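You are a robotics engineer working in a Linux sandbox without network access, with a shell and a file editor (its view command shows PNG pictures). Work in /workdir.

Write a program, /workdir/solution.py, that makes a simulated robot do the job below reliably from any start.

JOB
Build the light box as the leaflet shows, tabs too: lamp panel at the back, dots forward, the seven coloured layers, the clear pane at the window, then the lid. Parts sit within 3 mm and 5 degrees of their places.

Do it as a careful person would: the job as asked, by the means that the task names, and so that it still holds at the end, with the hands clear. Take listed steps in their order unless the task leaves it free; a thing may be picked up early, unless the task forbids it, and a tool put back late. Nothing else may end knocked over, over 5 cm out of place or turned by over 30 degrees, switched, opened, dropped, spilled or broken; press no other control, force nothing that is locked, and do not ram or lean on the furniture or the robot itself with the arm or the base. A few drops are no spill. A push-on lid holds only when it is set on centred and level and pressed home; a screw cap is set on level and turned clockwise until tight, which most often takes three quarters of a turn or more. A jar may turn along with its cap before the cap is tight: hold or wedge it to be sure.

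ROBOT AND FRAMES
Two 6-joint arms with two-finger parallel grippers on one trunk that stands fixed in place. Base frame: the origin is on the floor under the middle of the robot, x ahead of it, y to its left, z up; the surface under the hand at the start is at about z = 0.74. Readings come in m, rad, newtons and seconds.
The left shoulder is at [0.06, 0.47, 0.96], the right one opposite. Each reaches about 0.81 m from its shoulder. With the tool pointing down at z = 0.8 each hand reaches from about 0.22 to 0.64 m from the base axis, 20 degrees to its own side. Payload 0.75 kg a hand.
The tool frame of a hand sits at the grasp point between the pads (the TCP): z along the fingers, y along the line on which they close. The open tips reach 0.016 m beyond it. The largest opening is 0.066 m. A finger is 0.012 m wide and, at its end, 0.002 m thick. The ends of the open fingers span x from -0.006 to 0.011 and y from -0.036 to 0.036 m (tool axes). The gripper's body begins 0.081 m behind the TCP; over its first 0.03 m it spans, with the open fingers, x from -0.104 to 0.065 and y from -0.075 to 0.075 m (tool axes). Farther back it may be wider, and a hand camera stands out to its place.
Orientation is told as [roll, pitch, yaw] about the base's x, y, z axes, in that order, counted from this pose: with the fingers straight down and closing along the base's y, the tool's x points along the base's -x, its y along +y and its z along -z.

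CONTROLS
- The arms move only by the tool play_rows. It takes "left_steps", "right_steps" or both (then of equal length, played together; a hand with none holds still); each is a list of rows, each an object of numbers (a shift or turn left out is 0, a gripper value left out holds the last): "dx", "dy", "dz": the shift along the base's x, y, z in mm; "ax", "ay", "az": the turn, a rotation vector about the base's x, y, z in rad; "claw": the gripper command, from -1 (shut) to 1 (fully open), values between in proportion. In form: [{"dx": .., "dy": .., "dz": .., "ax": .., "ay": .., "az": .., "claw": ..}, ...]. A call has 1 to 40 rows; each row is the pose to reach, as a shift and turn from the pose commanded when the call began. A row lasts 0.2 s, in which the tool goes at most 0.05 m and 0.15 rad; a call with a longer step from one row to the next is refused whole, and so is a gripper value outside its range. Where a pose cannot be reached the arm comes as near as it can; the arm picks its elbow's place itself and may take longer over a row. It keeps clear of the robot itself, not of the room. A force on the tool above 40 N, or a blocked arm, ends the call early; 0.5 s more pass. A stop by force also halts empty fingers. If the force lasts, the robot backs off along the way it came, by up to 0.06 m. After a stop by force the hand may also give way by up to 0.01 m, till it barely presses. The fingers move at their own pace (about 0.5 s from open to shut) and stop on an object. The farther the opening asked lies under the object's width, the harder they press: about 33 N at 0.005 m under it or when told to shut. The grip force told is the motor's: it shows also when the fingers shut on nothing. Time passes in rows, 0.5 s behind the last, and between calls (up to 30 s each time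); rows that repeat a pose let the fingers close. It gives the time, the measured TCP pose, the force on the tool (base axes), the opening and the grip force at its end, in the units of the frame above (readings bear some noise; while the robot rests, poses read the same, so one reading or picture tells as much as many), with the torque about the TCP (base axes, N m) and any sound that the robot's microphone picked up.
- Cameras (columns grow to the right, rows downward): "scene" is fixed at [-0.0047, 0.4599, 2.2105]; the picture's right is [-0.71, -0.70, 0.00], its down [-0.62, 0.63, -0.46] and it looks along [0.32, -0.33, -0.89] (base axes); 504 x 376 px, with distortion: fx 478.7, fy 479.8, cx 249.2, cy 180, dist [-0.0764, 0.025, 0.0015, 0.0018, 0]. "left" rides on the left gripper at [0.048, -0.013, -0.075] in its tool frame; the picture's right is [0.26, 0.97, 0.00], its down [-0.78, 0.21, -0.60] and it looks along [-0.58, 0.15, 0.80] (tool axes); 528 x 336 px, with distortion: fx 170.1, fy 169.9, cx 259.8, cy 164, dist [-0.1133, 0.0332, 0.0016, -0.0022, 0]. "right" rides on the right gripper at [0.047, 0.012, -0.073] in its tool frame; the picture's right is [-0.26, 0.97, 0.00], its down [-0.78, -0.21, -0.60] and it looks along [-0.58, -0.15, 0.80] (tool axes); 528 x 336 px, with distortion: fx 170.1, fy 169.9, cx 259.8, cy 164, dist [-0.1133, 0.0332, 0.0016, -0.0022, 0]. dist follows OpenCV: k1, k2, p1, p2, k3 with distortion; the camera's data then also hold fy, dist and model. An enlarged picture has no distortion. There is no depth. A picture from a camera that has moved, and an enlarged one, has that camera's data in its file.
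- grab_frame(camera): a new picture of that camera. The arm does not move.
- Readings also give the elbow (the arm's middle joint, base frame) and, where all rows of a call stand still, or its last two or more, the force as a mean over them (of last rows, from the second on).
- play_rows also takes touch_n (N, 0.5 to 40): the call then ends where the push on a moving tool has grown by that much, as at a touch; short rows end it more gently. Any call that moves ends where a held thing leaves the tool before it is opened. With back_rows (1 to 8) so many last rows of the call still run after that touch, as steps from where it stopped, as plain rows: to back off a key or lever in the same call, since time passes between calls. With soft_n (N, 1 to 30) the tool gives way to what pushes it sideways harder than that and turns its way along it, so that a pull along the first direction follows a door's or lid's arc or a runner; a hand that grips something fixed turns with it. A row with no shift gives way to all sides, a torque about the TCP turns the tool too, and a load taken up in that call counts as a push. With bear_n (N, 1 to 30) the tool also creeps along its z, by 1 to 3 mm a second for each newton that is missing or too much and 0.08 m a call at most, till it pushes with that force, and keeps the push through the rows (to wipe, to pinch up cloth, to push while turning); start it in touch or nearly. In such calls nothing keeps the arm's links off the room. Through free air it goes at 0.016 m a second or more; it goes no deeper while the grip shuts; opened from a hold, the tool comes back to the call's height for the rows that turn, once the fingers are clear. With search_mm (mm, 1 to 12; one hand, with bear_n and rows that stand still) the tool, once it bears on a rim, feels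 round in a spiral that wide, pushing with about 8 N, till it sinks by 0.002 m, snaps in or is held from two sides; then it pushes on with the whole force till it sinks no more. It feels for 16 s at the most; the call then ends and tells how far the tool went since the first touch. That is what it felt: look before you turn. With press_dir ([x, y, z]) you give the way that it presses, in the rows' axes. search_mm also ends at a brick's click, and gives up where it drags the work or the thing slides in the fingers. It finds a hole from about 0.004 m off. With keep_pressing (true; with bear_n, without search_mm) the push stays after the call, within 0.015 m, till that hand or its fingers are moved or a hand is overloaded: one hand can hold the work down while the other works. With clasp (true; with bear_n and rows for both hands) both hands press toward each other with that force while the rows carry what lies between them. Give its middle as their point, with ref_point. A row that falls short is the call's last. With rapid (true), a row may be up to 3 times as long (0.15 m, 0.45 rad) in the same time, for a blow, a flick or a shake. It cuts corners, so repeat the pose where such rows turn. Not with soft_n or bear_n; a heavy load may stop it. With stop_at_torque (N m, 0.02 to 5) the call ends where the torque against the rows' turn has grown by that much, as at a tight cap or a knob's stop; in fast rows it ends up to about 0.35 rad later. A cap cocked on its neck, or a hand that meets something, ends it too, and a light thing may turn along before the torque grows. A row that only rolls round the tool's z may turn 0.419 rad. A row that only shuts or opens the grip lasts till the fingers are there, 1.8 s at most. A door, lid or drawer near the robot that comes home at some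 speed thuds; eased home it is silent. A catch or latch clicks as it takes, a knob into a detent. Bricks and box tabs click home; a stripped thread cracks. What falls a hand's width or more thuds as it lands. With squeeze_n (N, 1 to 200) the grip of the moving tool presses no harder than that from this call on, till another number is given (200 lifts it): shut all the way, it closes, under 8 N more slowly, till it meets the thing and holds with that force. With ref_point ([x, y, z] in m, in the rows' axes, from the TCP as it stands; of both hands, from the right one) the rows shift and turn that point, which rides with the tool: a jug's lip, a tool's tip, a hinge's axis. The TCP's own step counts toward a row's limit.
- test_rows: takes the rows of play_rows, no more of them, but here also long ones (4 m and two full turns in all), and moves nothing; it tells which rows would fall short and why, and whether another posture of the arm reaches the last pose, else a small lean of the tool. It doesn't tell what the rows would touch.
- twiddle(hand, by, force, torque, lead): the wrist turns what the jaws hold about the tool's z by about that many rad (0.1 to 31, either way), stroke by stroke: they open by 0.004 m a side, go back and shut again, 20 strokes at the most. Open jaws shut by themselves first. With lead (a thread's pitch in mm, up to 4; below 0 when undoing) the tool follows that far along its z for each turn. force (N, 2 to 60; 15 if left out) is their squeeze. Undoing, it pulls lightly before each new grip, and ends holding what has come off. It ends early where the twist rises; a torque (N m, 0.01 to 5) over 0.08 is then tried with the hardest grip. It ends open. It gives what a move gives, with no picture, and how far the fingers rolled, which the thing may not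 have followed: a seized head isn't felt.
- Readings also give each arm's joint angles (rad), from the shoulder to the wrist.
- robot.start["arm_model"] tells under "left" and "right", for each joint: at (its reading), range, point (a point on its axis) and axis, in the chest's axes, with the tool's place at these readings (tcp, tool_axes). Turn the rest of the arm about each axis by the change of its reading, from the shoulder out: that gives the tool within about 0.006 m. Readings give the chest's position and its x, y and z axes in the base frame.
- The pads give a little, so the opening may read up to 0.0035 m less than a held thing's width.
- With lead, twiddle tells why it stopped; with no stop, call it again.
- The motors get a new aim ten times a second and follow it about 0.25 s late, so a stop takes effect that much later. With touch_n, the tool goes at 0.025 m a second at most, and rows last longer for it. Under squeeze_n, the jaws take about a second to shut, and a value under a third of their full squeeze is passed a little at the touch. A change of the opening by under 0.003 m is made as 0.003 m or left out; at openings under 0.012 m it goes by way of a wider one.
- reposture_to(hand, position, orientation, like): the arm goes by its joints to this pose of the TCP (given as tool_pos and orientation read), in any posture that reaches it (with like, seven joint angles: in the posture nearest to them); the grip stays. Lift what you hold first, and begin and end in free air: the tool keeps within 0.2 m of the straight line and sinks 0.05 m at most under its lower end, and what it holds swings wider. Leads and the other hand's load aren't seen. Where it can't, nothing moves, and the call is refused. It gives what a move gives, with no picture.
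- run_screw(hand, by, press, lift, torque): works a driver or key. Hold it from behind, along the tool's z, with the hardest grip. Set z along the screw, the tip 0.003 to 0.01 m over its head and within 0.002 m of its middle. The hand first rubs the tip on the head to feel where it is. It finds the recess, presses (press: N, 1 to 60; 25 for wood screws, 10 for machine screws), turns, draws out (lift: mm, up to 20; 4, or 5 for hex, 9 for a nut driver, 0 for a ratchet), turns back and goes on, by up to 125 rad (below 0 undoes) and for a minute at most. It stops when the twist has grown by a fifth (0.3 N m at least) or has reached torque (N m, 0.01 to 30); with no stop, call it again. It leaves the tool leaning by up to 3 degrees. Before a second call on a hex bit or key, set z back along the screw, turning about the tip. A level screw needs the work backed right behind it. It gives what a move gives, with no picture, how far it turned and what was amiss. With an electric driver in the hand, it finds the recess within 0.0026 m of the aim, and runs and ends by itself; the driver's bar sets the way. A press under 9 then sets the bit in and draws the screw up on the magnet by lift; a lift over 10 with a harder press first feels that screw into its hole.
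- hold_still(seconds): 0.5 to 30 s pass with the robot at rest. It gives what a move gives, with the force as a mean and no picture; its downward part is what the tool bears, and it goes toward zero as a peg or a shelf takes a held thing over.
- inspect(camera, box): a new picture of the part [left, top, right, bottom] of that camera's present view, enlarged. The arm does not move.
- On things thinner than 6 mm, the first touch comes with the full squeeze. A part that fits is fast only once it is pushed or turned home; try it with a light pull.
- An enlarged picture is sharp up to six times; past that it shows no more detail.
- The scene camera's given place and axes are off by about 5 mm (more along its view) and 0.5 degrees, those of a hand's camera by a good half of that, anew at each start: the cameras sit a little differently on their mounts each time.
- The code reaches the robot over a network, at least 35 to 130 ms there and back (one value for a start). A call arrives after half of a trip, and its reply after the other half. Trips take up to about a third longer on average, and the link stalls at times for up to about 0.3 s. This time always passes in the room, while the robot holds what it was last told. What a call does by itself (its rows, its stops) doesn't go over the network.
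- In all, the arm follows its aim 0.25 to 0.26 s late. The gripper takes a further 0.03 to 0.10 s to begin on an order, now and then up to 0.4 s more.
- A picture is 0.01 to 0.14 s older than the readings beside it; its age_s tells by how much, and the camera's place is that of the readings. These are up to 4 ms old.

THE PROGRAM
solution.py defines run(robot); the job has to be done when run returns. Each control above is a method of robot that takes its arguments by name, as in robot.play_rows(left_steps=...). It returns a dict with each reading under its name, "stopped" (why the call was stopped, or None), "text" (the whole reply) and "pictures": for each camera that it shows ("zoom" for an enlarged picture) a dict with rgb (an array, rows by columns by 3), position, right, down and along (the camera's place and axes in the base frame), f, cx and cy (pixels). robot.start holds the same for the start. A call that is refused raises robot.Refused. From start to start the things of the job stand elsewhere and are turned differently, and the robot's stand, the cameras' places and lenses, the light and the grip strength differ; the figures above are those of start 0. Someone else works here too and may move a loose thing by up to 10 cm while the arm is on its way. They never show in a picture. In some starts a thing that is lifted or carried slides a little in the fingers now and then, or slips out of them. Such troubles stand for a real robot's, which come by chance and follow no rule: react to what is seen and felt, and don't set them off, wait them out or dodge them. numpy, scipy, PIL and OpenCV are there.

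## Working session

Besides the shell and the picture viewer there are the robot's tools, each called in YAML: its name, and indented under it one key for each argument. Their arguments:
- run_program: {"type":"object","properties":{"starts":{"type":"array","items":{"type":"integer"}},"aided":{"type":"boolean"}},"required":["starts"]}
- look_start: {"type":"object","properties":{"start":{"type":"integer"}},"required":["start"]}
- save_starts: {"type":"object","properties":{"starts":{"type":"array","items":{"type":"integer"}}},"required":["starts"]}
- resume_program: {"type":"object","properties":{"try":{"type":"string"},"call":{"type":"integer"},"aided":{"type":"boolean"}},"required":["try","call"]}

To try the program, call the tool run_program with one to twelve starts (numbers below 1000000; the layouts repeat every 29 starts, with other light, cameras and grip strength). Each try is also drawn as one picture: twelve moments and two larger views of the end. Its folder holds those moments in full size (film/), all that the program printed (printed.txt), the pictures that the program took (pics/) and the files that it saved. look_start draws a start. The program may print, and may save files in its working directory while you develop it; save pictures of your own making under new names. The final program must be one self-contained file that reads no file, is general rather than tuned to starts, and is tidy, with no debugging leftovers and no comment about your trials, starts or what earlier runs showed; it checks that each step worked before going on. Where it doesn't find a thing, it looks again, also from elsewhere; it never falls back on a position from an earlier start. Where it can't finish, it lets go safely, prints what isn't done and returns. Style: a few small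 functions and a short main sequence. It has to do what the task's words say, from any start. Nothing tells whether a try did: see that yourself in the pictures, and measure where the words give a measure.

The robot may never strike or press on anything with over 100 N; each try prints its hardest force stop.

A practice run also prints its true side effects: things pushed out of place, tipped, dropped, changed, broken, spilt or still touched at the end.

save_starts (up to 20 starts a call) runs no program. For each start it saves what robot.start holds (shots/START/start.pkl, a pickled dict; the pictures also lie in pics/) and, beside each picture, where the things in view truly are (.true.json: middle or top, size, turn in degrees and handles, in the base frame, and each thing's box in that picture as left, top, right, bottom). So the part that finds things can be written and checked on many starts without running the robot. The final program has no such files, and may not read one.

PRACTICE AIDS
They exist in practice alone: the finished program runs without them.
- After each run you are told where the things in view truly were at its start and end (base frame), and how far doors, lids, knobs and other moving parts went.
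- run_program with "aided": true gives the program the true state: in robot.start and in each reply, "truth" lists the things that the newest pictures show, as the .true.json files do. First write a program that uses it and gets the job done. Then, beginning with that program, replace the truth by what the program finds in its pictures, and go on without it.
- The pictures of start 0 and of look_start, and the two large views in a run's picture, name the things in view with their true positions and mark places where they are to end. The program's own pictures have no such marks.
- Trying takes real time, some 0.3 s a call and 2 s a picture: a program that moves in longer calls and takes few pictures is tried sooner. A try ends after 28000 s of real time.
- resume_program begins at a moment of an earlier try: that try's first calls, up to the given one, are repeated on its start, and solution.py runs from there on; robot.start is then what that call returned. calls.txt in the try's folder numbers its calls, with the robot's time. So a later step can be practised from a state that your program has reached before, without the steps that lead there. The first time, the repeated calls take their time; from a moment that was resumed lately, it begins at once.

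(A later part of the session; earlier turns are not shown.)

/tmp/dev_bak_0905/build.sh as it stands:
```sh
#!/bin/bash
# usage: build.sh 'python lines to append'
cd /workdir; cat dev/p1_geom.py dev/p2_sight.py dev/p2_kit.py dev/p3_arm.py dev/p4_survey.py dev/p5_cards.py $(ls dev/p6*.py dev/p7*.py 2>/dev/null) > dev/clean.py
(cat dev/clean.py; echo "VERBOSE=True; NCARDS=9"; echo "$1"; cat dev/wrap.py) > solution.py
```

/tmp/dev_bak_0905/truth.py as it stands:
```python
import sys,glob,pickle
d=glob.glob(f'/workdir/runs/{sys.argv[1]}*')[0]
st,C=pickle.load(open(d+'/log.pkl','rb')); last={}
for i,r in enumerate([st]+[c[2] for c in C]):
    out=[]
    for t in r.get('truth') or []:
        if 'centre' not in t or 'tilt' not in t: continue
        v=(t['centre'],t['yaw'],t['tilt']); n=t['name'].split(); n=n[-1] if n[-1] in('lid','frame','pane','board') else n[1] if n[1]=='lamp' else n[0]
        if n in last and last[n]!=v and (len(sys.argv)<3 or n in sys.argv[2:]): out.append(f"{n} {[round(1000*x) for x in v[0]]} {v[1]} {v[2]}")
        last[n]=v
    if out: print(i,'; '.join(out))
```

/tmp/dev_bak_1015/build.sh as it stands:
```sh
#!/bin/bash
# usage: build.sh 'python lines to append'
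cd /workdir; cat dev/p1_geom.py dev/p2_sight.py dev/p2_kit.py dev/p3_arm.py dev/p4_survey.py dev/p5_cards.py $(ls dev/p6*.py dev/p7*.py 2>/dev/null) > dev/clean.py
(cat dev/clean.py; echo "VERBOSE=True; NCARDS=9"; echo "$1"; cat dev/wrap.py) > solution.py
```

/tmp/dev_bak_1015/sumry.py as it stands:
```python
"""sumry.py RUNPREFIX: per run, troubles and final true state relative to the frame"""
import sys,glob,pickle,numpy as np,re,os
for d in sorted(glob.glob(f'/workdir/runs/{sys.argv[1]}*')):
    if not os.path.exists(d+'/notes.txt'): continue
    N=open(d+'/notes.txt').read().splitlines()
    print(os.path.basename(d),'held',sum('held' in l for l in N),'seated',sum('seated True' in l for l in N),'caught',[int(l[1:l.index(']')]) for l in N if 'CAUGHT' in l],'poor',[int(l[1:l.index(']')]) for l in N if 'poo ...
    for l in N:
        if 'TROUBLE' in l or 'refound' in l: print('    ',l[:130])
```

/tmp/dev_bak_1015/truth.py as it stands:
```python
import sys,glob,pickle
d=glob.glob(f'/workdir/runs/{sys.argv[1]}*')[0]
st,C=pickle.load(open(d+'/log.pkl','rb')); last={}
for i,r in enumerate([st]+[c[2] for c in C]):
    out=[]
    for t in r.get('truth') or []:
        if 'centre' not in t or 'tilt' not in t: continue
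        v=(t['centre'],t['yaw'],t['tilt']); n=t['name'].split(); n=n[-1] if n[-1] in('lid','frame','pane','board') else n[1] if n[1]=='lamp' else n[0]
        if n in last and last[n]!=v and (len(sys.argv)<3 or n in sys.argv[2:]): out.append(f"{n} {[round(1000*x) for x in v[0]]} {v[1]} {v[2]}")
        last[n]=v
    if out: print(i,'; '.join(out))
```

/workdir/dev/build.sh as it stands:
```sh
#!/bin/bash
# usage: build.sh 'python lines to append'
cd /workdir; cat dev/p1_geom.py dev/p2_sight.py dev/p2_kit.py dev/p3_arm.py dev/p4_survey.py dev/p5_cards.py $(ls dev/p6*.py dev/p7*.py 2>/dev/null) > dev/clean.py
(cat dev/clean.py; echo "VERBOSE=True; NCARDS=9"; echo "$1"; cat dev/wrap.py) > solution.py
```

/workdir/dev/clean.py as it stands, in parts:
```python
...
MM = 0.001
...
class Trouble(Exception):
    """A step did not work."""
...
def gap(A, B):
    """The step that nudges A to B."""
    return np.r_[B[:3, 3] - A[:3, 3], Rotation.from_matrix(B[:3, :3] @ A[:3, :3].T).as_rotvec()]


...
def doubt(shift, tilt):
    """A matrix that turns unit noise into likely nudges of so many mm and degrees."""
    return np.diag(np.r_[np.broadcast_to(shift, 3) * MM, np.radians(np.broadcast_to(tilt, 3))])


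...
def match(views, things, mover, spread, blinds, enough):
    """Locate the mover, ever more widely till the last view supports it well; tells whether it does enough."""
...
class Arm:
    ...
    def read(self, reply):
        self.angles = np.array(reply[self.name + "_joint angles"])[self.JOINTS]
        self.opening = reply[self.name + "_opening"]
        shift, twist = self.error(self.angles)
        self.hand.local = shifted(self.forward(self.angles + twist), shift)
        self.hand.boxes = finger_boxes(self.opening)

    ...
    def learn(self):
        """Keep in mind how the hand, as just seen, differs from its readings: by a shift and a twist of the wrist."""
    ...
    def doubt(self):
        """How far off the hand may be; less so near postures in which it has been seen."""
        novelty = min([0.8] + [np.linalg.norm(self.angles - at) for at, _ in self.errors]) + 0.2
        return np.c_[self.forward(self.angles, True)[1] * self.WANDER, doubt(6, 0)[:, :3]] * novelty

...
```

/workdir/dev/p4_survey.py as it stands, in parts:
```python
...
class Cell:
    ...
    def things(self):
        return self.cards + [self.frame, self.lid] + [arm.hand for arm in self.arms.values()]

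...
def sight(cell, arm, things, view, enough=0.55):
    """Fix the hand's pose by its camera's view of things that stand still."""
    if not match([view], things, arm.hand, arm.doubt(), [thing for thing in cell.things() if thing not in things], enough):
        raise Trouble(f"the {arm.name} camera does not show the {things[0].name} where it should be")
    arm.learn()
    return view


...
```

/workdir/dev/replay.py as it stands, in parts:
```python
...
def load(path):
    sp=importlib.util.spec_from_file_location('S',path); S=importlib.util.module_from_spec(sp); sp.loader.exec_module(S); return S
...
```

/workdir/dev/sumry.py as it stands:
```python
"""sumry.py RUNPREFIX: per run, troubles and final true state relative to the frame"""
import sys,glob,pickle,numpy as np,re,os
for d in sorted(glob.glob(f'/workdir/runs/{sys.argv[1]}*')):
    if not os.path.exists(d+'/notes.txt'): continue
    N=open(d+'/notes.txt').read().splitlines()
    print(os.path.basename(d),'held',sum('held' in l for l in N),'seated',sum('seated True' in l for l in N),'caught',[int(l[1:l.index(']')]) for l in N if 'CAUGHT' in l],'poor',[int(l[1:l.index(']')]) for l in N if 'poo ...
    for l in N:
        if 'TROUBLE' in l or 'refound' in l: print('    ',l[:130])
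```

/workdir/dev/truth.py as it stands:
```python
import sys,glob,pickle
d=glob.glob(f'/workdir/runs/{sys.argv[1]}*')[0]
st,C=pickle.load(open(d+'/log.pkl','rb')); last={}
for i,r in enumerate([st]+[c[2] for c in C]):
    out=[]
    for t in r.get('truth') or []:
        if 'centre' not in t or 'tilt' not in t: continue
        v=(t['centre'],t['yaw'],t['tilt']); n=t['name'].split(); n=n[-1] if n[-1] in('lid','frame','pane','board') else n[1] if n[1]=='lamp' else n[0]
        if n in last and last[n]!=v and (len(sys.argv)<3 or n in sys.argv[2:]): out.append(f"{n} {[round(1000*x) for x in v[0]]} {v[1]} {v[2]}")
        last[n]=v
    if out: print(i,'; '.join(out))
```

View /tmp/a.png

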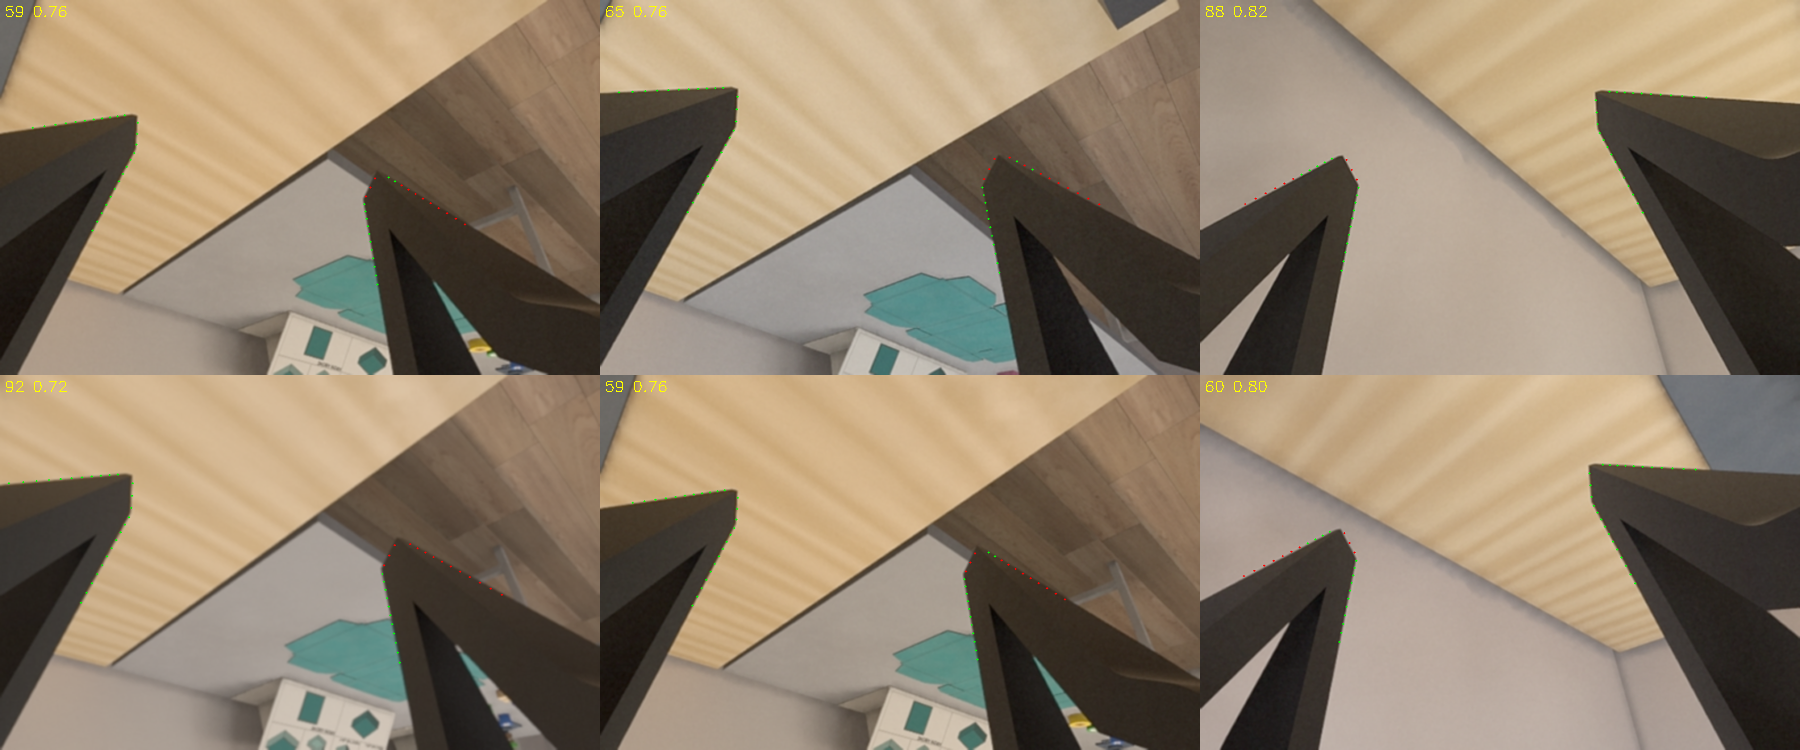

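```bash
cd /workdir/dev && python - <<'E'
s=open('p4_survey.py').read()
old=s[s.index('    """Fix the hand\'s pose by its camera'):s.index("    arm.learn()\n    return view")]
new='''    """Fix the hand's pose by its camera's view of things that should stand still."""
    expected, others = arm.hand.local, [thing for thing in cell.things() if thing not in things]
    seen = match([view], things, arm.hand, arm.doubt(), others, enough)
    if not seen or np.linalg.norm(gap(expected, arm.hand.local)[:3]) > 30 * MM:
        arm.hand.local = expected
        raise Trouble(f"the {arm.name} camera does not show the {things[0].name} where it should be")
'''
s=s.replace(old,new)
open('p4_survey.py','w').write(s)
E
./build.sh 'VERBOSE=False; NCARDS=9' && cd .. && python -c "import solution; print('ok')"
```

```text
ok
```

run_program:
  starts: [87,89,90,91,93,94,95,97,99,100,47,76]
  aided: true

```text
start 87: the program ran to its end; ended at 557 s after 395 calls; force stops 0; side effects: none; picture: runs/027_start87/film.png
truly, at the start (base frame, m): clear pane middle [0.432, -0.175, 0.801], turned -90.0 degrees; purple landscape layer middle [0.492, 0.235, 0.801], turned -90.0 degrees; blue landscape layer middle [0.465, -0.175, 0.801], turned -90.0 degrees; teal landscape layer middle [0.452, 0.235, 0.801], turned -90.0 degrees; green landscape layer middle [0.502, -0.175, 0.801], turned -90.0 degrees; yellow landscape layer middle [0.572, 0.235, 0.801], turned -90.0 degrees; orange landscape layer middle [0.532, 0.235, 0.801], turned -90.0 degrees; pink landscape layer middle [0.537, -0.175, 0.801], turned -90.0 degrees; white lamp panel middle [0.612, 0.235, 0.801], turned -90.0 degrees; wooden light box lid middle [0.66, -0.15, 0.776], turned 75.0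 degrees; white light box frame middle [0.495, 0.03, 0.794], turned -90.0 degrees
truly, at the end (base frame, m): clear pane middle [0.451, 0.03, 0.809], turned -90.0 degrees; purple landscape layer middle [0.462, 0.03, 0.809], turned -90.0 degrees; blue landscape layer middle [0.473, 0.03, 0.809], turned -90.0 degrees; teal landscape layer middle [0.484, 0.03, 0.809], turned -90.0 degrees; yellow landscape layer middle [0.506, 0.03, 0.809], turned -90.0 degrees; orange landscape layer middle [0.517, 0.03, 0.809], turned -90.0 degrees; wooden light box lid middle [0.496, 0.031, 0.861], turned 90.0 degrees
96 STOPPED stopped in row 5 (left hand): the held thing left the tool; the commanded pose is now the measured one
Trouble: the left arm was stopped: stopped in row 5 (left hand): the held thing left the tool; the commanded pose is now the measured one
The light box is built.
cpu 73 t 556.5 calls 395 pics 166

start 89: the program ran to its end; ended at 551 s after 389 calls; force stops 0; side effects: none; picture: runs/027_start89/film.png
truly, at the start (base frame, m): clear pane middle [0.432, -0.275, 0.801], turned -90.0 degrees; purple landscape layer middle [0.492, 0.135, 0.801], turned -90.0 degrees; blue landscape layer middle [0.465, -0.275, 0.801], turned -90.0 degrees; teal landscape layer middle [0.452, 0.135, 0.801], turned -90.0 degrees; green landscape layer middle [0.502, -0.275, 0.801], turned -90.0 degrees; yellow landscape layer middle [0.572, 0.135, 0.801], turned -90.0 degrees; orange landscape layer middle [0.532, 0.135, 0.801], turned -90.0 degrees; pink landscape layer middle [0.537, -0.275, 0.801], turned -90.0 degrees; white lamp panel middle [0.612, 0.135, 0.801], turned -90.0 degrees; wooden light box lid middle [0.662, -0.195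, 0.776], turned -99.0 degrees; white light box frame middle [0.495, -0.07, 0.794], turned -90.0 degrees; slate project board middle [0.565, -0.07, 0.755], turned -90.0 degrees; teal box lid flap middle [0.6, 0.814, 0.741], turned to 0.0 degrees (shut 90.0, open 0.0); teal box right lid wing middle [0.501, 0.905, 0.741], turned to 0.0 degrees (shut 90.0, open 0.0)
truly, at the end (base frame, m): clear pane middle [0.45, -0.07, 0.809], turned -90.0 degrees; purple landscape layer middle [0.462, -0.07, 0.809], turned -90.0 degrees; teal landscape layer middle [0.484, -0.07, 0.809], turned -90.0 degrees; yellow landscape layer middle [0.505, -0.07, 0.809], turned -90.0 degrees; orange landscape layer middle [0.517, -0.07, 0.809], turned -90.0 degrees; wooden light box lid middle [0.494, -0.069, 0.861], turned -90.0 degrees
truly, parts that move: teal box lid flap turns from 90 (shut) to 0 (open) degrees: 0 at the start, 0 to 0 on the way, 0 at the end; teal box right lid wing turns from 90 (shut) to 0 (open) degrees: 0 at the start, 0 to 0 on the way, 0 at the end
The light box is built.
cpu 68 t 550.6 calls 389 pics 165

start 90: the program ran to its end; ended at 553 s after 393 calls; force stops 0; side effects: none; picture: runs/027_start90/film.png
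truly, at the start (base frame, m): clear pane middle [0.432, -0.175, 0.801], turned -90.0 degrees; purple landscape layer middle [0.492, 0.235, 0.801], turned -90.0 degrees; blue landscape layer middle [0.465, -0.175, 0.801], turned -90.0 degrees; teal landscape layer middle [0.452, 0.235, 0.801], turned -90.0 degrees; green landscape layer middle [0.502, -0.175, 0.801], turned -90.0 degrees; yellow landscape layer middle [0.572, 0.235, 0.801], turned -90.0 degrees; orange landscape layer middle [0.532, 0.235, 0.801], turned -90.0 degrees; pink landscape layer middle [0.537, -0.175, 0.801], turned -90.0 degrees; white lamp panel middle [0.612, 0.235, 0.801], turned -90.0 degrees; wooden light box lid middle [0.668, -0.072, 0.776], turned -18.0 degrees; white light box frame middle [0.495, 0.03, 0.794], turned -90.0 degrees; slate project board middle [0.565, 0.03, 0.755], turned -90.0 degrees; teal box lid flap middle [0.6, 0.914, 0.741], turned to 0.0 degrees (shut 90.0, open 0.0)
truly, at the end (base frame, m): clear pane middle [0.451, 0.03, 0.809], turned -90.0 degrees; purple landscape layer middle [0.462, 0.03, 0.809], turned -90.0 degrees; teal landscape layer middle [0.484, 0.03, 0.809], turned -90.0 degrees; orange landscape layer middle [0.517, 0.03, 0.809], turned -90.0 degrees; wooden light box lid middle [0.495, 0.029, 0.861], turned -90.0 degrees
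truly, parts that move: teal box lid flap turns from 90 (shut) to 0 (open) degrees: 0 at the start, 0 to 0 on the way, 0 at the end
The light box is built.
cpu 69 t 552.6 calls 393 pics 160

start 91: the program ran to its end; ended at 587 s after 420 calls; force stops 0; side effects: none; picture: runs/027_start91/film.png
truly, at the start (base frame, m): clear pane middle [0.432, -0.175, 0.801], turned -90.0 degrees; purple landscape layer middle [0.492, 0.235, 0.801], turned -90.0 degrees; blue landscape layer middle [0.465, -0.175, 0.801], turned -90.0 degrees; teal landscape layer middle [0.452, 0.235, 0.801], turned -90.0 degrees; green landscape layer middle [0.502, -0.175, 0.801], turned -90.0 degrees; yellow landscape layer middle [0.572, 0.235, 0.801], turned -90.0 degrees; orange landscape layer middle [0.532, 0.235, 0.801], turned -90.0 degrees; pink landscape layer middle [0.537, -0.175, 0.801], turned -90.0 degrees; white lamp panel middle [0.612, 0.235, 0.801], turned -90.0 degrees; wooden light box lid middle [0.672, -0.085, 0.776], turned -175.0 degrees; white light box frame middle [0.495, 0.03, 0.794], turned -90.0 degrees; teal box lid flap middle [0.6, 0.914, 0.741], turned to 0.0 degrees (shut 90.0, open 0.0); teal box right lid wing middle [0.501, 1.005, 0.741], turned to 0.0 degrees (shut 90.0, open 0.0)
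truly, at the end (base frame, m): clear pane middle [0.451, 0.03, 0.809], turned -90.0 degrees; purple landscape layer middle [0.462, 0.03, 0.809], turned -90.0 degrees; teal landscape layer middle [0.484, 0.03, 0.809], turned -90.0 degrees; orange landscape layer middle [0.517, 0.03, 0.809], turned -90.0 degrees; wooden light box lid middle [0.495, 0.03, 0.861], turned -91.0 degrees
truly, parts that move: teal box lid flap turns from 90 (shut) to 0 (open) degrees: 0 at the start, 0 to 0 on the way, 0 at the end; teal box right lid wing turns from 90 (shut) to 0 (open) degrees: 0 at the start, 0 to 0 on the way, 0 at the end
The light box is built.
cpu 74 t 586.9 calls 420 pics 176

start 93: the program ran to its end; ended at 544 s after 398 calls; force stops 0; side effects: none; picture: runs/027_start93/film.png
truly, at the start (base frame, m): clear pane middle [0.432, -0.175, 0.801], turned -90.0 degrees; purple landscape layer middle [0.492, 0.235, 0.801], turned -90.0 degrees; blue landscape layer middle [0.465, -0.175, 0.801], turned -90.0 degrees; teal landscape layer middle [0.452, 0.235, 0.801], turned -90.0 degrees; green landscape layer middle [0.502, -0.175, 0.801], turned -90.0 degrees; yellow landscape layer middle [0.572, 0.235, 0.801], turned -90.0 degrees; orange landscape layer middle [0.532, 0.235, 0.801], turned -90.0 degrees; pink landscape layer middle [0.537, -0.175, 0.801], turned -90.0 degrees; white lamp panel middle [0.612, 0.235, 0.801], turned -90.0 degrees; wooden light box lid middle [0.649, -0.174, 0.776], turned 28.0 degrees; white light box frame middle [0.495, 0.03, 0.794], turned -90.0 degrees; slate project board middle [0.565, 0.03, 0.755], turned -90.0 degrees; teal box lid flap middle [0.6, 0.914, 0.741], turned to 0.0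 degrees (shut 90.0, open 0.0)
truly, at the end (base frame, m): clear pane middle [0.451, 0.03, 0.809], turned -90.0 degrees; purple landscape layer middle [0.462, 0.03, 0.809], turned -90.0 degrees; teal landscape layer middle [0.484, 0.03, 0.809], turned -90.0 degrees; orange landscape layer middle [0.517, 0.03, 0.809], turned -90.0 degrees; wooden light box lid middle [0.494, 0.03, 0.861], turned 90.0 degrees
truly, parts that move: teal box lid flap turns from 90 (shut) to 0 (open) degrees: 0 at the start, 0 to 0 on the way, 0 at the end
The light box is built.
cpu 67 t 544.1 calls 398 pics 170

start 94: the program ran to its end; ended at 518 s after 367 calls; force stops 0; side effects: none; picture: runs/027_start94/film.png
truly, at the start (base frame, m): clear pane middle [0.432, -0.175, 0.801], turned -90.0 degrees; purple landscape layer middle [0.492, 0.235, 0.801], turned -90.0 degrees; blue landscape layer middle [0.465, -0.175, 0.801], turned -90.0 degrees; teal landscape layer middle [0.452, 0.235, 0.801], turned -90.0 degrees; green landscape layer middle [0.502, -0.175, 0.801], turned -90.0 degrees; yellow landscape layer middle [0.572, 0.235, 0.801], turned -90.0 degrees; orange landscape layer middle [0.532, 0.235, 0.801], turned -90.0 degrees; pink landscape layer middle [0.537, -0.175, 0.801], turned -90.0 degrees; white lamp panel middle [0.612, 0.235, 0.801], turned -90.0 degrees; wooden light box lid middle [0.657, -0.121, 0.776], turned -178.0 degrees; white light box frame middle [0.495, 0.03, 0.794], turned -90.0 degrees; slate project board middle [0.565, 0.03, 0.755], turned -90.0 degrees
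truly, at the end (base frame, m): clear pane middle [0.451, 0.03, 0.809], turned -90.0 degrees; purple landscape layer middle [0.462, 0.03, 0.809], turned -90.0 degrees; blue landscape layer middle [0.473, 0.03, 0.809], turned -90.0 degrees; teal landscape layer middle [0.484, 0.03, 0.809], turned -90.0 degrees; green landscape layer middle [0.495, 0.03, 0.809], turned -90.0 degrees; yellow landscape layer middle [0.506, 0.03, 0.809], turned -90.0 degrees; orange landscape layer middle [0.516, 0.03, 0.809], turned -90.0 degrees; pink landscape layer middle [0.528, 0.03, 0.809], turned -90.0 degrees; white lamp panel middle [0.539, 0.03, 0.809], turned -90.0 degrees; wooden light box lid middle [0.494, 0.03, 0.861], turned -90.0 degrees
The light box is built.
cpu 66 t 517.7 calls 367 pics 148

start 95: the program ran to its end; ended at 565 s after 421 calls; force stops 0; side effects: none; picture: runs/027_start95/film.png
truly, at the start (base frame, m): clear pane middle [0.432, -0.175, 0.801], turned -90.0 degrees; purple landscape layer middle [0.492, 0.235, 0.801], turned -90.0 degrees; blue landscape layer middle [0.465, -0.175, 0.801], turned -90.0 degrees; teal landscape layer middle [0.452, 0.235, 0.801], turned -90.0 degrees; green landscape layer middle [0.502, -0.175, 0.801], turned -90.0 degrees; yellow landscape layer middle [0.572, 0.235, 0.801], turned -90.0 degrees; orange landscape layer middle [0.532, 0.235, 0.801], turned -90.0 degrees; pink landscape layer middle [0.537, -0.175, 0.801], turned -90.0 degrees; white lamp panel middle [0.612, 0.235, 0.801], turned -90.0 degrees; wooden light box lid middle [0.659, -0.172, 0.776], turned -102.0 degrees; white light box frame middle [0.495, 0.03, 0.794], turned -90.0 degrees; slate project board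 middle [0.565, 0.03, 0.755], turned -90.0 degrees
truly, at the end (base frame, m): clear pane middle [0.451, 0.03, 0.809], turned -90.0 degrees; purple landscape layer middle [0.462, 0.03, 0.809], turned -90.0 degrees; blue landscape layer middle [0.473, 0.03, 0.809], turned -90.0 degrees; teal landscape layer middle [0.484, 0.03, 0.809], turned -90.0 degrees; green landscape layer middle [0.495, 0.03, 0.809], turned -90.0 degrees; yellow landscape layer middle [0.506, 0.03, 0.809], turned -90.0 degrees; orange landscape layer middle [0.517, 0.03, 0.809], turned -90.0 degrees; pink landscape layer middle [0.528, 0.03, 0.809], turned -90.0 degrees; white lamp panel middle [0.539, 0.03, 0.809], turned -90.0 degrees; wooden light box lid middle [0.495, 0.03, 0.861], turned -90.0 degrees
The light box is built.
cpu 75 t 565.0 calls 421 pics 188

start 97: the program ran to its end; ended at 519 s after 372 calls; force stops 0; side effects: none; picture: runs/027_start97/film.png
truly, at the start (base frame, m): clear pane middle [0.432, -0.175, 0.801], turned -90.0 degrees; purple landscape layer middle [0.492, 0.235, 0.801], turned -90.0 degrees; blue landscape layer middle [0.465, -0.175, 0.801], turned -90.0 degrees; teal landscape layer middle [0.452, 0.235, 0.801], turned -90.0 degrees; green landscape layer middle [0.502, -0.175, 0.801], turned -90.0 degrees; yellow landscape layer middle [0.572, 0.235, 0.801], turned -90.0 degrees; orange landscape layer middle [0.532, 0.235, 0.801], turned -90.0 degrees; pink landscape layer middle [0.537, -0.175, 0.801], turned -90.0 degrees; white lamp panel middle [0.612, 0.235, 0.801], turned -90.0 degrees; wooden light box lid middle [0.663, -0.155, 0.776], turned -144.0 degrees; white light box frame middle [0.495, 0.03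, 0.794], turned -90.0 degrees; slate project board middle [0.565, 0.03, 0.755], turned -90.0 degrees
truly, at the end (base frame, m): clear pane middle [0.451, 0.03, 0.809], turned -90.0 degrees; purple landscape layer middle [0.462, 0.03, 0.809], turned -90.0 degrees; blue landscape layer middle [0.472, 0.03, 0.809], turned -90.0 degrees; teal landscape layer middle [0.484, 0.03, 0.809], turned -90.0 degrees; green landscape layer middle [0.495, 0.03, 0.809], turned -90.0 degrees; yellow landscape layer middle [0.506, 0.03, 0.809], turned -90.0 degrees; orange landscape layer middle [0.517, 0.03, 0.809], turned -90.0 degrees; white lamp panel middle [0.538, 0.03, 0.809], turned -90.0 degrees; wooden light box lid middle [0.495, 0.029, 0.861], turned -90.0 degrees
The light box is built.
cpu 68 t 518.7 calls 372 pics 155

start 99: the program ran to its end; ended at 494 s after 353 calls; force stops 0; side effects: none; picture: runs/027_start99/film.png
truly, at the start (base frame, m): clear pane middle [0.432, -0.175, 0.801], turned -90.0 degrees; purple landscape layer middle [0.492, 0.235, 0.801], turned -90.0 degrees; blue landscape layer middle [0.465, -0.175, 0.801], turned -90.0 degrees; teal landscape layer middle [0.452, 0.235, 0.801], turned -90.0 degrees; green landscape layer middle [0.502, -0.175, 0.801], turned -90.0 degrees; yellow landscape layer middle [0.572, 0.235, 0.801], turned -90.0 degrees; orange landscape layer middle [0.532, 0.235, 0.801], turned -90.0 degrees; pink landscape layer middle [0.537, -0.175, 0.801], turned -90.0 degrees; white lamp panel middle [0.612, 0.235, 0.801], turned -90.0 degrees; wooden light box lid middle [0.633, -0.085, 0.776], turned 88.0 degrees; white light box frame middle [0.495, 0.03, 0.794], turned -90.0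 degrees; slate project board middle [0.565, 0.03, 0.755], turned -90.0 degrees
truly, at the end (base frame, m): clear pane middle [0.451, 0.03, 0.809], turned -90.0 degrees; purple landscape layer middle [0.462, 0.03, 0.809], turned -90.0 degrees; blue landscape layer middle [0.473, 0.03, 0.809], turned -90.0 degrees; teal landscape layer middle [0.484, 0.031, 0.809], turned -90.0 degrees; yellow landscape layer middle [0.506, 0.03, 0.809], turned -90.0 degrees; orange landscape layer middle [0.517, 0.031, 0.809], turned -90.0 degrees; white lamp panel middle [0.538, 0.031, 0.809], turned -90.0 degrees; wooden light box lid middle [0.495, 0.031, 0.861], turned 90.0 degrees
The light box is built.
cpu 64 t 494.1 calls 353 pics 144

start 100: the program ran to its end; ended at 552 s after 381 calls; force stops 0; side effects: none; picture: runs/027_start100/film.png
truly, at the start (base frame, m): clear pane middle [0.432, -0.175, 0.801], turned -90.0 degrees; purple landscape layer middle [0.492, 0.235, 0.801], turned -90.0 degrees; blue landscape layer middle [0.465, -0.175, 0.801], turned -90.0 degrees; teal landscape layer middle [0.452, 0.235, 0.801], turned -90.0 degrees; green landscape layer middle [0.502, -0.175, 0.801], turned -90.0 degrees; yellow landscape layer middle [0.572, 0.235, 0.801], turned -90.0 degrees; orange landscape layer middle [0.532, 0.235, 0.801], turned -90.0 degrees; pink landscape layer middle [0.537, -0.175, 0.801], turned -90.0 degrees; white lamp panel middle [0.612, 0.235, 0.801], turned -90.0 degrees; wooden light box lid middle [0.658, -0.136, 0.776], turned 101.0 degrees; white light box frame middle [0.495, 0.03, 0.794], turned -90.0 degrees; slate project board middle [0.565, 0.03, 0.755], turned -90.0 degrees; teal box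 lid flap middle [0.6, 0.914, 0.741], turned to 0.0 degrees (shut 90.0, open 0.0)
truly, at the end (base frame, m): clear pane middle [0.451, 0.03, 0.809], turned -90.0 degrees; purple landscape layer middle [0.462, 0.03, 0.809], turned -90.0 degrees; teal landscape layer middle [0.484, 0.03, 0.809], turned -90.0 degrees; wooden light box lid middle [0.496, 0.031, 0.861], turned 90.0 degrees
truly, parts that move: teal box lid flap turns from 90 (shut) to 0 (open) degrees: 0 at the start, 0 to 0 on the way, 0 at the end
The light box is built.
cpu 65 t 552.4 calls 381 pics 160

start 47: the program ran to its end; ended at 512 s after 381 calls; force stops 0; side effects: none; picture: runs/027_start47/film.png
truly, at the start (base frame, m): clear pane middle [0.432, -0.275, 0.801], turned -90.0 degrees; purple landscape layer middle [0.492, 0.135, 0.801], turned -90.0 degrees; blue landscape layer middle [0.465, -0.275, 0.801], turned -90.0 degrees; teal landscape layer middle [0.452, 0.135, 0.801], turned -90.0 degrees; green landscape layer middle [0.502, -0.275, 0.801], turned -90.0 degrees; yellow landscape layer middle [0.572, 0.135, 0.801], turned -90.0 degrees; orange landscape layer middle [0.532, 0.135, 0.801], turned -90.0 degrees; pink landscape layer middle [0.537, -0.275, 0.801], turned -90.0 degrees; white lamp panel middle [0.612, 0.135, 0.801], turned -90.0 degrees; wooden light box lid middle [0.656, -0.165, 0.776], turned 13.0 degrees; white light box frame middle [0.495, -0.07, 0.794], turned -90.0 degrees; teal box lid flap middle [0.6, 0.814, 0.741], turned to 0.0 degrees (shut 90.0, open 0.0); teal box right lid wing middle [0.501, 0.905, 0.741], turned to 0.0 degrees (shut 90.0, open 0.0); slate project board middle [0.565, -0.07, 0.755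], turned -90.0 degrees; teal box lid middle [0.6, 0.908, 0.741], turned to 0.0 degrees (shut 90.0, open 0.0)
truly, at the end (base frame, m): clear pane middle [0.451, -0.07, 0.809], turned -90.0 degrees; purple landscape layer middle [0.461, -0.071, 0.809], turned -90.0 degrees; teal landscape layer middle [0.484, -0.07, 0.809], turned -90.0 degrees; orange landscape layer middle [0.517, -0.07, 0.809], turned -90.0 degrees; wooden light box lid middle [0.494, -0.069, 0.861], turned 90.0 degrees
truly, parts that move: teal box lid flap turns from 90 (shut) to 0 (open) degrees: 0 at the start, 0 to 0 on the way, 0 at the end; teal box right lid wing turns from 90 (shut) to 0 (open) degrees: 0 at the start, 0 to 0 on the way, 0 at the end; teal box lid turns from 90 (shut) to 0 (open) degrees: 0 at the start, 0 to 0 on the way, 0 at the end
The light box is built.
cpu 61 t 511.5 calls 381 pics 161

start 76: the program ran to its end; ended at 557 s after 402 calls; force stops 0; side effects: none; picture: runs/027_start76/film.png
truly, at the start (base frame, m): clear pane middle [0.432, -0.275, 0.801], turned -90.0 degrees; purple landscape layer middle [0.492, 0.135, 0.801], turned -90.0 degrees; blue landscape layer middle [0.465, -0.275, 0.801], turned -90.0 degrees; teal landscape layer middle [0.452, 0.135, 0.801], turned -90.0 degrees; green landscape layer middle [0.502, -0.275, 0.801], turned -90.0 degrees; yellow landscape layer middle [0.572, 0.135, 0.801], turned -90.0 degrees; orange landscape layer middle [0.532, 0.135, 0.801], turned -90.0 degrees; pink landscape layer middle [0.537, -0.275, 0.801], turned -90.0 degrees; white lamp panel middle [0.612, 0.135, 0.801], turned -90.0 degrees; wooden light box lid middle [0.656, -0.165, 0.776], turned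 13.0 degrees; teal box lid flap middle [0.6, 0.814, 0.741], turned to 0.0 degrees (shut 90.0, open 0.0); teal box right lid wing middle [0.501, 0.905, 0.741], turned to 0.0 degrees (shut 90.0, open 0.0); white light box frame middle [0.495, -0.07, 0.794], turned -90.0 degrees; teal box lid middle [0.6, 0.908, 0.741], turned to 0.0 degrees (shut 90.0, open 0.0); teal box right back ear middle [0.491, 1.008, 0.741], turned to 0.0 degrees (shut 90.0, open 0.0)
truly, at the end (base frame, m): clear pane middle [0.451, -0.07, 0.809], turned -90.0 degrees; purple landscape layer middle [0.462, -0.07, 0.809], turned -90.0 degrees; teal landscape layer middle [0.484, -0.07, 0.809], turned -90.0 degrees; wooden light box lid middle [0.496, -0.071, 0.861], turned 90.0 degrees
truly, parts that move: teal box lid flap turns from 90 (shut) to 0 (open) degrees: 0 at the start, 0 to 0 on the way, 0 at the end; teal box right lid wing turns from 90 (shut) to 0 (open) degrees: 0 at the start, 0 to 0 on the way, 0 at the end; teal box lid turns from 90 (shut) to 0 (open) degrees: 0 at the start, 0 to 0 on the way, 0 at the end; teal box right back ear turns from 90 (shut) to 0 (open) degrees: 0 at the start, 0 to 0 on the way, 0 at the end
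186 STOPPED stopped in row 6 (right hand): the held thing left the tool; the commanded pose is now the measured one
Trouble: the right arm was stopped: stopped in row 6 (right hand): the held thing left the tool; the commanded pose is now the measured one
The light box is built.
cpu 73 t 557.4 calls 402 pics 174
```

```bash
cd /workdir/dev; python sumry.py 027 | cut -c1-150; python truth.py 027_start87 | awk '$1>=93 && $1<=128' | cut -c1-150; python truth.py 027_start76 | awk '$1>=183 && $1<=215' | cut -c1-150; cat slides.py; python slides.py 027 | cut -c1-200; python bias.py 027
```

```text
027_start100 held 56 seated 10 caught [364, 368] poor [87, 161, 161, 161, 161, 161, 161, 163, 163, 163, 163, 163]
027_start47 held 48 seated 10 caught [248] poor []
027_start76 held 55 seated 10 caught [233] poor [35, 35, 35, 35, 35, 35, 51, 51, 51, 51, 51, 51]
     [186] TROUBLE the right arm was stopped: stopped in row 6 (right hand): the held thing left the tool; the commanded pose is now th
027_start87 held 50 seated 10 caught [] poor [48, 48, 48, 48, 48, 48, 50, 50, 50, 50, 50, 50]
     [96] TROUBLE the left arm was stopped: stopped in row 5 (left hand): the held thing left the tool; the commanded pose is now the m
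027_start89 held 51 seated 10 caught [] poor [13, 90, 90, 90, 90, 90, 90, 125, 125, 125, 125, 125]
027_start90 held 49 seated 10 caught [376, 380] poor [54, 54, 54, 54, 54, 54, 56, 56, 56, 56, 56, 56]
027_start91 held 64 seated 10 caught [383, 389, 395, 401] poor [17, 17, 17, 17, 17, 17, 19, 19, 19, 19, 19, 19]
027_start93 held 50 seated 10 caught [245] poor [59, 59, 59, 59, 59, 59]
027_start94 held 47 seated 10 caught [] poor [34, 45, 45, 45, 45, 45, 45, 147, 147, 147, 147, 147]
027_start95 held 64 seated 10 caught [157, 166, 175, 326] poor [58, 60, 60, 60, 60, 60, 60, 194, 194, 194, 194, 194]
027_start97 held 46 seated 10 caught [] poor [17, 17, 17, 17, 17, 17, 58, 58, 58, 58, 58, 58]
027_start99 held 42 seated 10 caught [] poor [51, 51, 51, 51, 51, 51, 150, 150, 150, 150, 150, 150]
95 orange [529, 234, 802] -90.0 0
96 orange [530, 251, 801] -90.0 0
119 orange [530, 251, 801] -90.0 1
120 orange [531, 251, 831] -90.0 0
121 orange [534, 252, 977] -90.0 1
122 orange [535, 252, 978] -90.0 1
123 orange [519, 83, 974] -90.0 1
126 orange [522, 42, 941] -90.0 1
183 green [495, -70, 882] -90.0 0
186 purple [493, 135, 801] -90.0 3; green [495, -70, 809] -90.0 0
211 teal [450, 135, 802] -90.0 0
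212 teal [450, 135, 832] -90.0 0
213 teal [448, 138, 979] -90.0 1
214 teal [448, 138, 981] -89.0 1
215 teal [483, -16, 970] -90.0 4
import re,glob,sys,numpy as np,pickle
for d in sorted(sum((glob.glob(f'/workdir/runs/{a}*') for a in sys.argv[1:]),[])):
    out=[]; last=None
    for l in open(d+'/notes.txt'):
        m=re.match(r'\[(\d+)\] (?:held|card) (\w+) +\[([^\]]*)\] +\[([^\]]*)\]',l)
        if m and m[2]!=last and m[2]!='lid':
            v=np.array(m[4].split(),float); out.append(f"{m[2][:2]} {v[0]:.0f},{v[2]:.0f},{v[4]:.0f}"); last=m[2]
    print(d[14:],' '.join(out))
    st,C=pickle.load(open(d+'/log.pkl','rb')); last={}
    for i,r in enumerate([st]+[c[2] for c in C]):
        for t in r.get('truth') or []:
            n=t['name']
            if 'centre' in t and 'tilt' in t:
                c=np.array(t['centre'])
                if n in last and np.linalg.norm(c-last[n])>0.012 and abs(c[2]-last[n][2])<0.003 and c[2]<0.806: print('   moved',i,n,last[n],c)
                last[n]=c
027_start100 la 3,-2,1 pi 1,-2,-4 or 1,-1,4 ye -1,2,-4 gr 1,-1,1 te 1,-1,5 bl 16,-1,124 pu 0,-3,7 cl -1,-1,-1
027_start47 la 3,-1,-5 pi 1,1,-8 or 1,1,0 ye 3,-1,-2 gr -1,1,-1 te 3,-4,4 bl 1,1,-9 pu -1,1,-6 cl 0,-1,2
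027_start76 la 2,-1,-1 pi -1,2,-6 or 1,-1,3 ye 2,1,1 gr 18,3,68 te 6,-2,49 bl 1,-0,5 pu -4,-0,-3 cl 1,-1,-0
027_start87 la 0,-3,-5 pi 3,-2,-0 or 3,-0,4 ye -2,2,-5 gr 1,-2,4 te 3,-2,4 bl -2,2,-5 pu 2,-1,4 cl 2,-2,0
   moved 96 orange landscape layer [0.529 0.234 0.802] [0.53  0.251 0.801]
027_start89 la 3,-2,8 pi 1,-2,-4 or 3,-3,8 ye 1,-3,-0 gr 2,1,2 te -2,-1,-4 bl 0,-1,-6 pu 0,1,-2 cl -0,3,2
027_start90 la -0,3,1 pi -0,-2,-8 or -2,3,-1 ye -2,1,-10 gr 0,-3,-6 te 1,-1,-1 bl 2,-3,-3 pu -1,-0,-2 cl -0,-0,-5
027_start91 la 1,-0,-2 pi 0,-2,-4 or -1,-2,-6 ye 7,-2,49 gr -0,-0,-3 te 1,-3,-1 bl -1,-3,-1 pu 2,-1,7 cl -1,0,-7
027_start93 la -0,-4,-3 pi -3,-0,-7 or -2,1,-4 ye -0,-1,3 gr -2,0,-1 te -0,-1,2 bl -0,-2,0 pu -0,-1,2 cl -1,0,-5
027_start94 la -1,-3,-6 pi 2,-1,-6 or -1,2,2 ye -0,-0,-2 gr 1,0,-2 te -2,0,-4 bl 58,-26,621 pu 7,0,62 cl 0,0,-8
027_start95 la 2,-2,2 pi 1,-1,-5 or 1,0,1 ye -1,2,4 gr -0,-1,-5 te -2,2,-0 bl 0,-1,-1 pu 0,-1,2 cl 1,-1,-0
027_start97 la 4,-1,0 pi 0,-1,-7 or 1,-1,4 ye -1,2,-5 gr -1,-2,-4 te 1,1,0 bl 1,-3,4 pu 1,-2,1 cl -1,0,2
027_start99 la -2,-4,-6 pi 1,-2,-6 or -0,3,6 ye -2,2,-3 gr 0,-0,-3 te 3,0,9 bl 0,-1,2 pu -2,-2,-2 cl -0,-1,-1
027_start100 12 [ 0.9  -0.83 -1.39] [0.32 0.83 0.28]
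027_start47 2 [ 0.91 -0.99 -1.3 ] [0.37 0.21 0.  ]
027_start76 4 [ 0.2  -0.11 -0.3 ] [0.7  0.64 0.54]
027_start87 4 [0.22 0.36 0.05] [0.26 0.03 0.27]
027_start89 5 [ 0.89 -0.62 -1.3 ] [0.55 0.49 0.28]
027_start90 9 [ 0.31 -0.1  -0.74] [0.58 0.48 0.49]
027_start91 19 [ 0.75 -1.35 -1.13] [1.13 1.33 0.87]
027_start93 2 [ 0.48  0.32 -0.4 ] [0.2  0.16 0.6 ]
027_start94 3 [ 0.42 -0.9  -0.3 ] [0.35 0.3  0.33]
027_start95 3 [ 0.24  0.   -0.57] [0.25 0.77 0.26]
027_start97 2 [ 0.44  0.16 -0.4 ] [0.18 0.15 0.5 ]
027_start99 2 [ 0.66 -0.69 -0.4 ] [0.01 0.2  0.  ]
left 174 [ 0.27  0.   -0.48] [0.49 0.36 0.4 ]
right 125 [ 0.22 -0.26 -0.36] [0.45 0.33 0.4 ]
```

```bash
cd /workdir/dev && awk -F'[][]' '$2>=155 && $2<=212' ../runs/027_start76/notes.txt | grep -v poor | cut -c1-150; python truth.py 027_start76 green | cut -c1-100; python - <<'E'
import pickle
st,C=pickle.load(open('/workdir/runs/027_start76/log.pkl','rb'))
for i in range(160,187):
    n,k,r=C[i-1]
    if n=='play_rows' and 'right_steps' in k: print(i,len(k['right_steps']),r['t'],r['right_tool_pos'],r['right_opening'],r['right_grip_force'])
E
```

```text
[157] seated True [-0.   0.  -0.1  0.8 -0.7 -0.1] [0.  0.  0.1]
[159] rack [-28.4 -24.1  88.2  21.4   7.9   5.9] 0.79 0.76
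[161] rack [  3.2 -23.3  16.8  -0.1   5.2  -1.9] 0.74 0.78
[163] rack [-3.3 -2.7 -0.7 -2.7  8.   3.5] 0.69 0.72
[165] rack [ 1.8 -0.5  0.6 -0.9 -3.5 -0.8] 0.68 0.73
[171] grip green [15.6  1.9  3.  -9.4 64.8  1.6] [1.0, 1.0, 1.0, 0.4, 0.49, 0.31, 0.42, 0.32, 0.22, 0.3]
[175] held green [ -2.4 -20.7 115.7 -70.3   8.   -8.4] [17.9  0.4  3.2 -3.5 67.9  7.1] [0.83, 0.99] [0.87, 0.89]
[179] held green [-2.3 -2.7 89.9  0.4 -0.4 -1.2] [17.8 -0.   3.3 -0.5 67.8  5.7] [0.71, 0.98] [0.84, 0.88]
[182] held green [-0.8 -1.7 90.9 -1.8 -1.3  1.7] [17.8 -0.1  3.4 -0.2 68.1  4. ] [0.68, 0.98] [0.86, 0.88]
[185] held green [-0.2 -0.7 72.7 -1.7 -5.8  5.7] [17.8 -0.6  3.3  4.7 70.1  2.1] [0.68, 0.99] [0.83, 0.88]
[186] STOPPED stopped in row 6 (right hand): the held thing left the tool; the commanded pose is now the measured one
[186] TROUBLE the right arm was stopped: stopped in row 6 (right hand): the held thing left the tool; the commanded pose is now the measured one
[195] find frame 1.31/0.89 0.94/0.89 0.78/0.89
[195]   at [494.6 -75.  749.1  -0.   -0.5   7.3]
[196] frame scene [494.6 -75.9 748.    0.   -0.    6.3] 0.92
[202] find clear pane 0.96/0.76 0.61/0.25 0.59/0.21
[202]   at [ 427.3 -282.4  748.    -1.7   66.1    5.4]
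[202] find purple layer 0.97/0.87 0.37/0.43 0.35/0.35
[202]   at [490.2 129.9 748.1  -2.2  19.5   3.7]
[202] find blue layer 0.93/1.00 0.41/0.53 0.37/0.35
[202]   at [ 465.4 -282.2  748.1   -0.7   -1.     5.5]
[202] find teal layer 0.98/0.85 0.66/0.84 0.35/0.50
[202]   at [447.7 129.7 748.1  -1.1   1.6   5. ]
[202] rack [446.4 129.8 748.   -0.   -0.    4.9] 0.76 [0.85, 0.84]
[202] rack [ 428.5 -282.4  748.     0.    -0.     4.4] 0.78 [1.0, 0.71]
[204] seated True [-0.  -0.  -0.4 -1.3 -0.4 -0. ] [0.  0.  0.5]
[206] rack [-27.6  33.3  88.4  -0.5 -36.5  52.2] 0.81 0.74
[208] rack [ 2.2 17.7 19.1 -5.2 -3.1 -1.8] 0.79 0.86
[210] rack [ 0.1 -1.9  0.6 -4.4 -4.3 -0.8] 0.79 0.82
22 green [501, -275, 801] -90.0 2
23 green [500, -275, 801] -90.0 0
166 green [501, -275, 801] -90.0 1
167 green [502, -279, 819] -90.0 4
168 green [503, -276, 972] -90.0 3
169 green [504, -276, 974] -90.0 3
170 green [491, -120, 966] -90.0 4
172 green [492, -120, 966] -90.0 3
173 green [493, -87, 925] -90.0 4
176 green [496, -73, 917] -90.0 1
177 green [493, -73, 899] -90.0 0
180 green [494, -72, 900] -90.0 0
183 green [495, -70, 882] -90.0 0
186 green [495, -70, 809] -90.0 0
160 7 213.8 [0.5155, -0.3691, 0.8631] 0.021 0.0
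162 5 216.0 [0.5099, -0.3485, 0.8454] 0.021 0.0
164 2 217.4 [0.5151, -0.3466, 0.8468] 0.021 0.1
166 3 219.2 [0.5151, -0.3465, 0.8467] 0.0011 33.6
167 5 220.8 [0.5152, -0.345, 0.8805] 0.0011 33.1
168 6 222.7 [0.5108, -0.3427, 1.0344] 0.0011 33.2
170 6 229.5 [0.4998, -0.1854, 1.0282] 0.0011 32.7
173 3 232.4 [0.5021, -0.1516, 0.9874] 0.0011 33.1
176 3 234.8 [0.5058, -0.1418, 0.9765] 0.0011 32.8
177 9 237.2 [0.5043, -0.1418, 0.9581] 0.0011 33.2
180 7 239.9 [0.5057, -0.1406, 0.9591] 0.0011 33.3
183 6 242.4 [0.5067, -0.1396, 0.9408] 0.0011 32.9
186 10 245.5 [0.5078, -0.1398, 0.9063] 0.0 25.8
```

```bash
cd /workdir/dev && cat > events.py <<'E'
"""events.py RUNPREFIX...: moments at which a held thing moved relative to the hand, by truth"""
import glob,sys,pickle,numpy as np
from scipy.spatial.transform import Rotation as R
for d in sorted(sum((glob.glob(f'/workdir/runs/{a}*') for a in sys.argv[1:]),[])):
    try: st,C=pickle.load(open(d+'/log.pkl','rb'))
    except Exception: continue
    out=[]; prev={}; n0={}
    for i,(n,k,r) in enumerate(C,1):
        if n!='play_rows': continue
        T={t['name']:t for t in r.get('truth') or [] if 'centre' in t and 'tilt' in t and t['centre'][2]>0.76 and 'frame' not in t['name'] and 'leaflet' not in t['name']}
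        for h in('left','right'):
            if h+'_steps' not in k: continue
            p=np.array(r[h+'_tool_pos']); shut=r[h+'_grip_force']>10
            if h in prev and prev[h][0] in T and shut:
                nm,dist,tilt,t0=prev[h]; t=T[nm]; dd=np.linalg.norm(p-t['centre']); n0[h]+=1
                if abs(dd-dist)>0.007 or (t['tilt']-tilt>6): out.append(f"{nm.split()[0 if 'lid' not in nm else -1][:5]}@{i} move{n0[h]} t+{r['t']-t0:.0f} d{1000*(dd-dist):.0f} tilt{t['tilt']}")
                prev[h]=(nm,dd,t['tilt'],t0)
            elif shut and T and h not in prev:
                nm=min(T,key=lambda a:np.linalg.norm(p-T[a]['centre'])); prev[h]=(nm,np.linalg.norm(p-T[nm]['centre']),T[nm]['tilt'],r['t']); n0[h]=0
            elif not shut: prev.pop(h,None)
    if out: print(d[14:],' | '.join(out[:7]))
E
python events.py 017 018 019 022 025 027 | cut -c1-260
```

```text
017_start10 purpl@241 move7 t+21 d-1 tilt9 | purpl@244 move8 t+24 d-7 tilt30
017_start12 purpl@262 move10 t+29 d-3 tilt15 | purpl@265 move11 t+33 d-7 tilt41 | clear@296 move8 t+24 d-1 tilt8 | clear@299 move9 t+28 d-3 tilt29
017_start2 white@32 move7 t+20 d-2 tilt14
017_start7 white@19 move2 t+4 d100 tilt4
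018_start12 clear@295 move12 t+43 d2 tilt30
018_start3 clear@298 move9 t+36 d4 tilt33
018_start5 clear@286 move10 t+39 d-2 tilt33
018_start7 clear@286 move12 t+45 d-6 tilt34 | clear@312 move21 t+87 d-6 tilt36 | clear@338 move30 t+129 d-6 tilt35
019_start32 white@19 move2 t+3 d106 tilt3 | white@20 move3 t+4 d13 tilt3 | white@21 move4 t+10 d272 tilt3 | white@36 move4 t+11 d2 tilt37
019_start37 lid@360 move22 t+65 d-2 tilt16
022_start32 lid@329 move2 t+6 d-2 tilt8 | lid@333 move3 t+14 d3 tilt29
022_start59 yello@121 move2 t+3 d16 tilt41 | yello@123 move3 t+6 d-6 tilt78 | yello@142 move7 t+40 d-7 tilt72 | yello@160 move12 t+65 d110 tilt26 | yello@161 move13 t+66 d9 tilt26 | yello@162 move14 t+71 d234 tilt26
022_start60 blue@24 move1 t+2 d22 tilt0 | blue@25 move2 t+3 d106 tilt0 | blue@27 move3 t+8 d33 tilt0 | blue@30 move4 t+10 d-20 tilt0 | blue@34 move6 t+15 d-12 tilt0 | blue@43 move9 t+23 d-10 tilt0 | blue@46 move10 t+26 d9 tilt0
022_start61 clear@280 move2 t+13 d117 tilt0 | clear@281 move3 t+18 d200 tilt0
025_start60 white@31 move4 t+12 d4 tilt31
027_start100 blue@231 move1 t+2 d4 tilt8
027_start47 lid@365 move3 t+12 d13 tilt1
027_start76 green@186 move9 t+26 d29 tilt0 | green@191 move10 t+35 d111 tilt0 | green@192 move11 t+41 d281 tilt0 | lid@382 move3 t+12 d12 tilt1
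027_start87 orang@96 move1 t+2 d10 tilt0 | orang@97 move2 t+5 d135 tilt0 | orang@98 move3 t+10 d215 tilt0
027_start94 blue@219 move2 t+3 d12 tilt35
```

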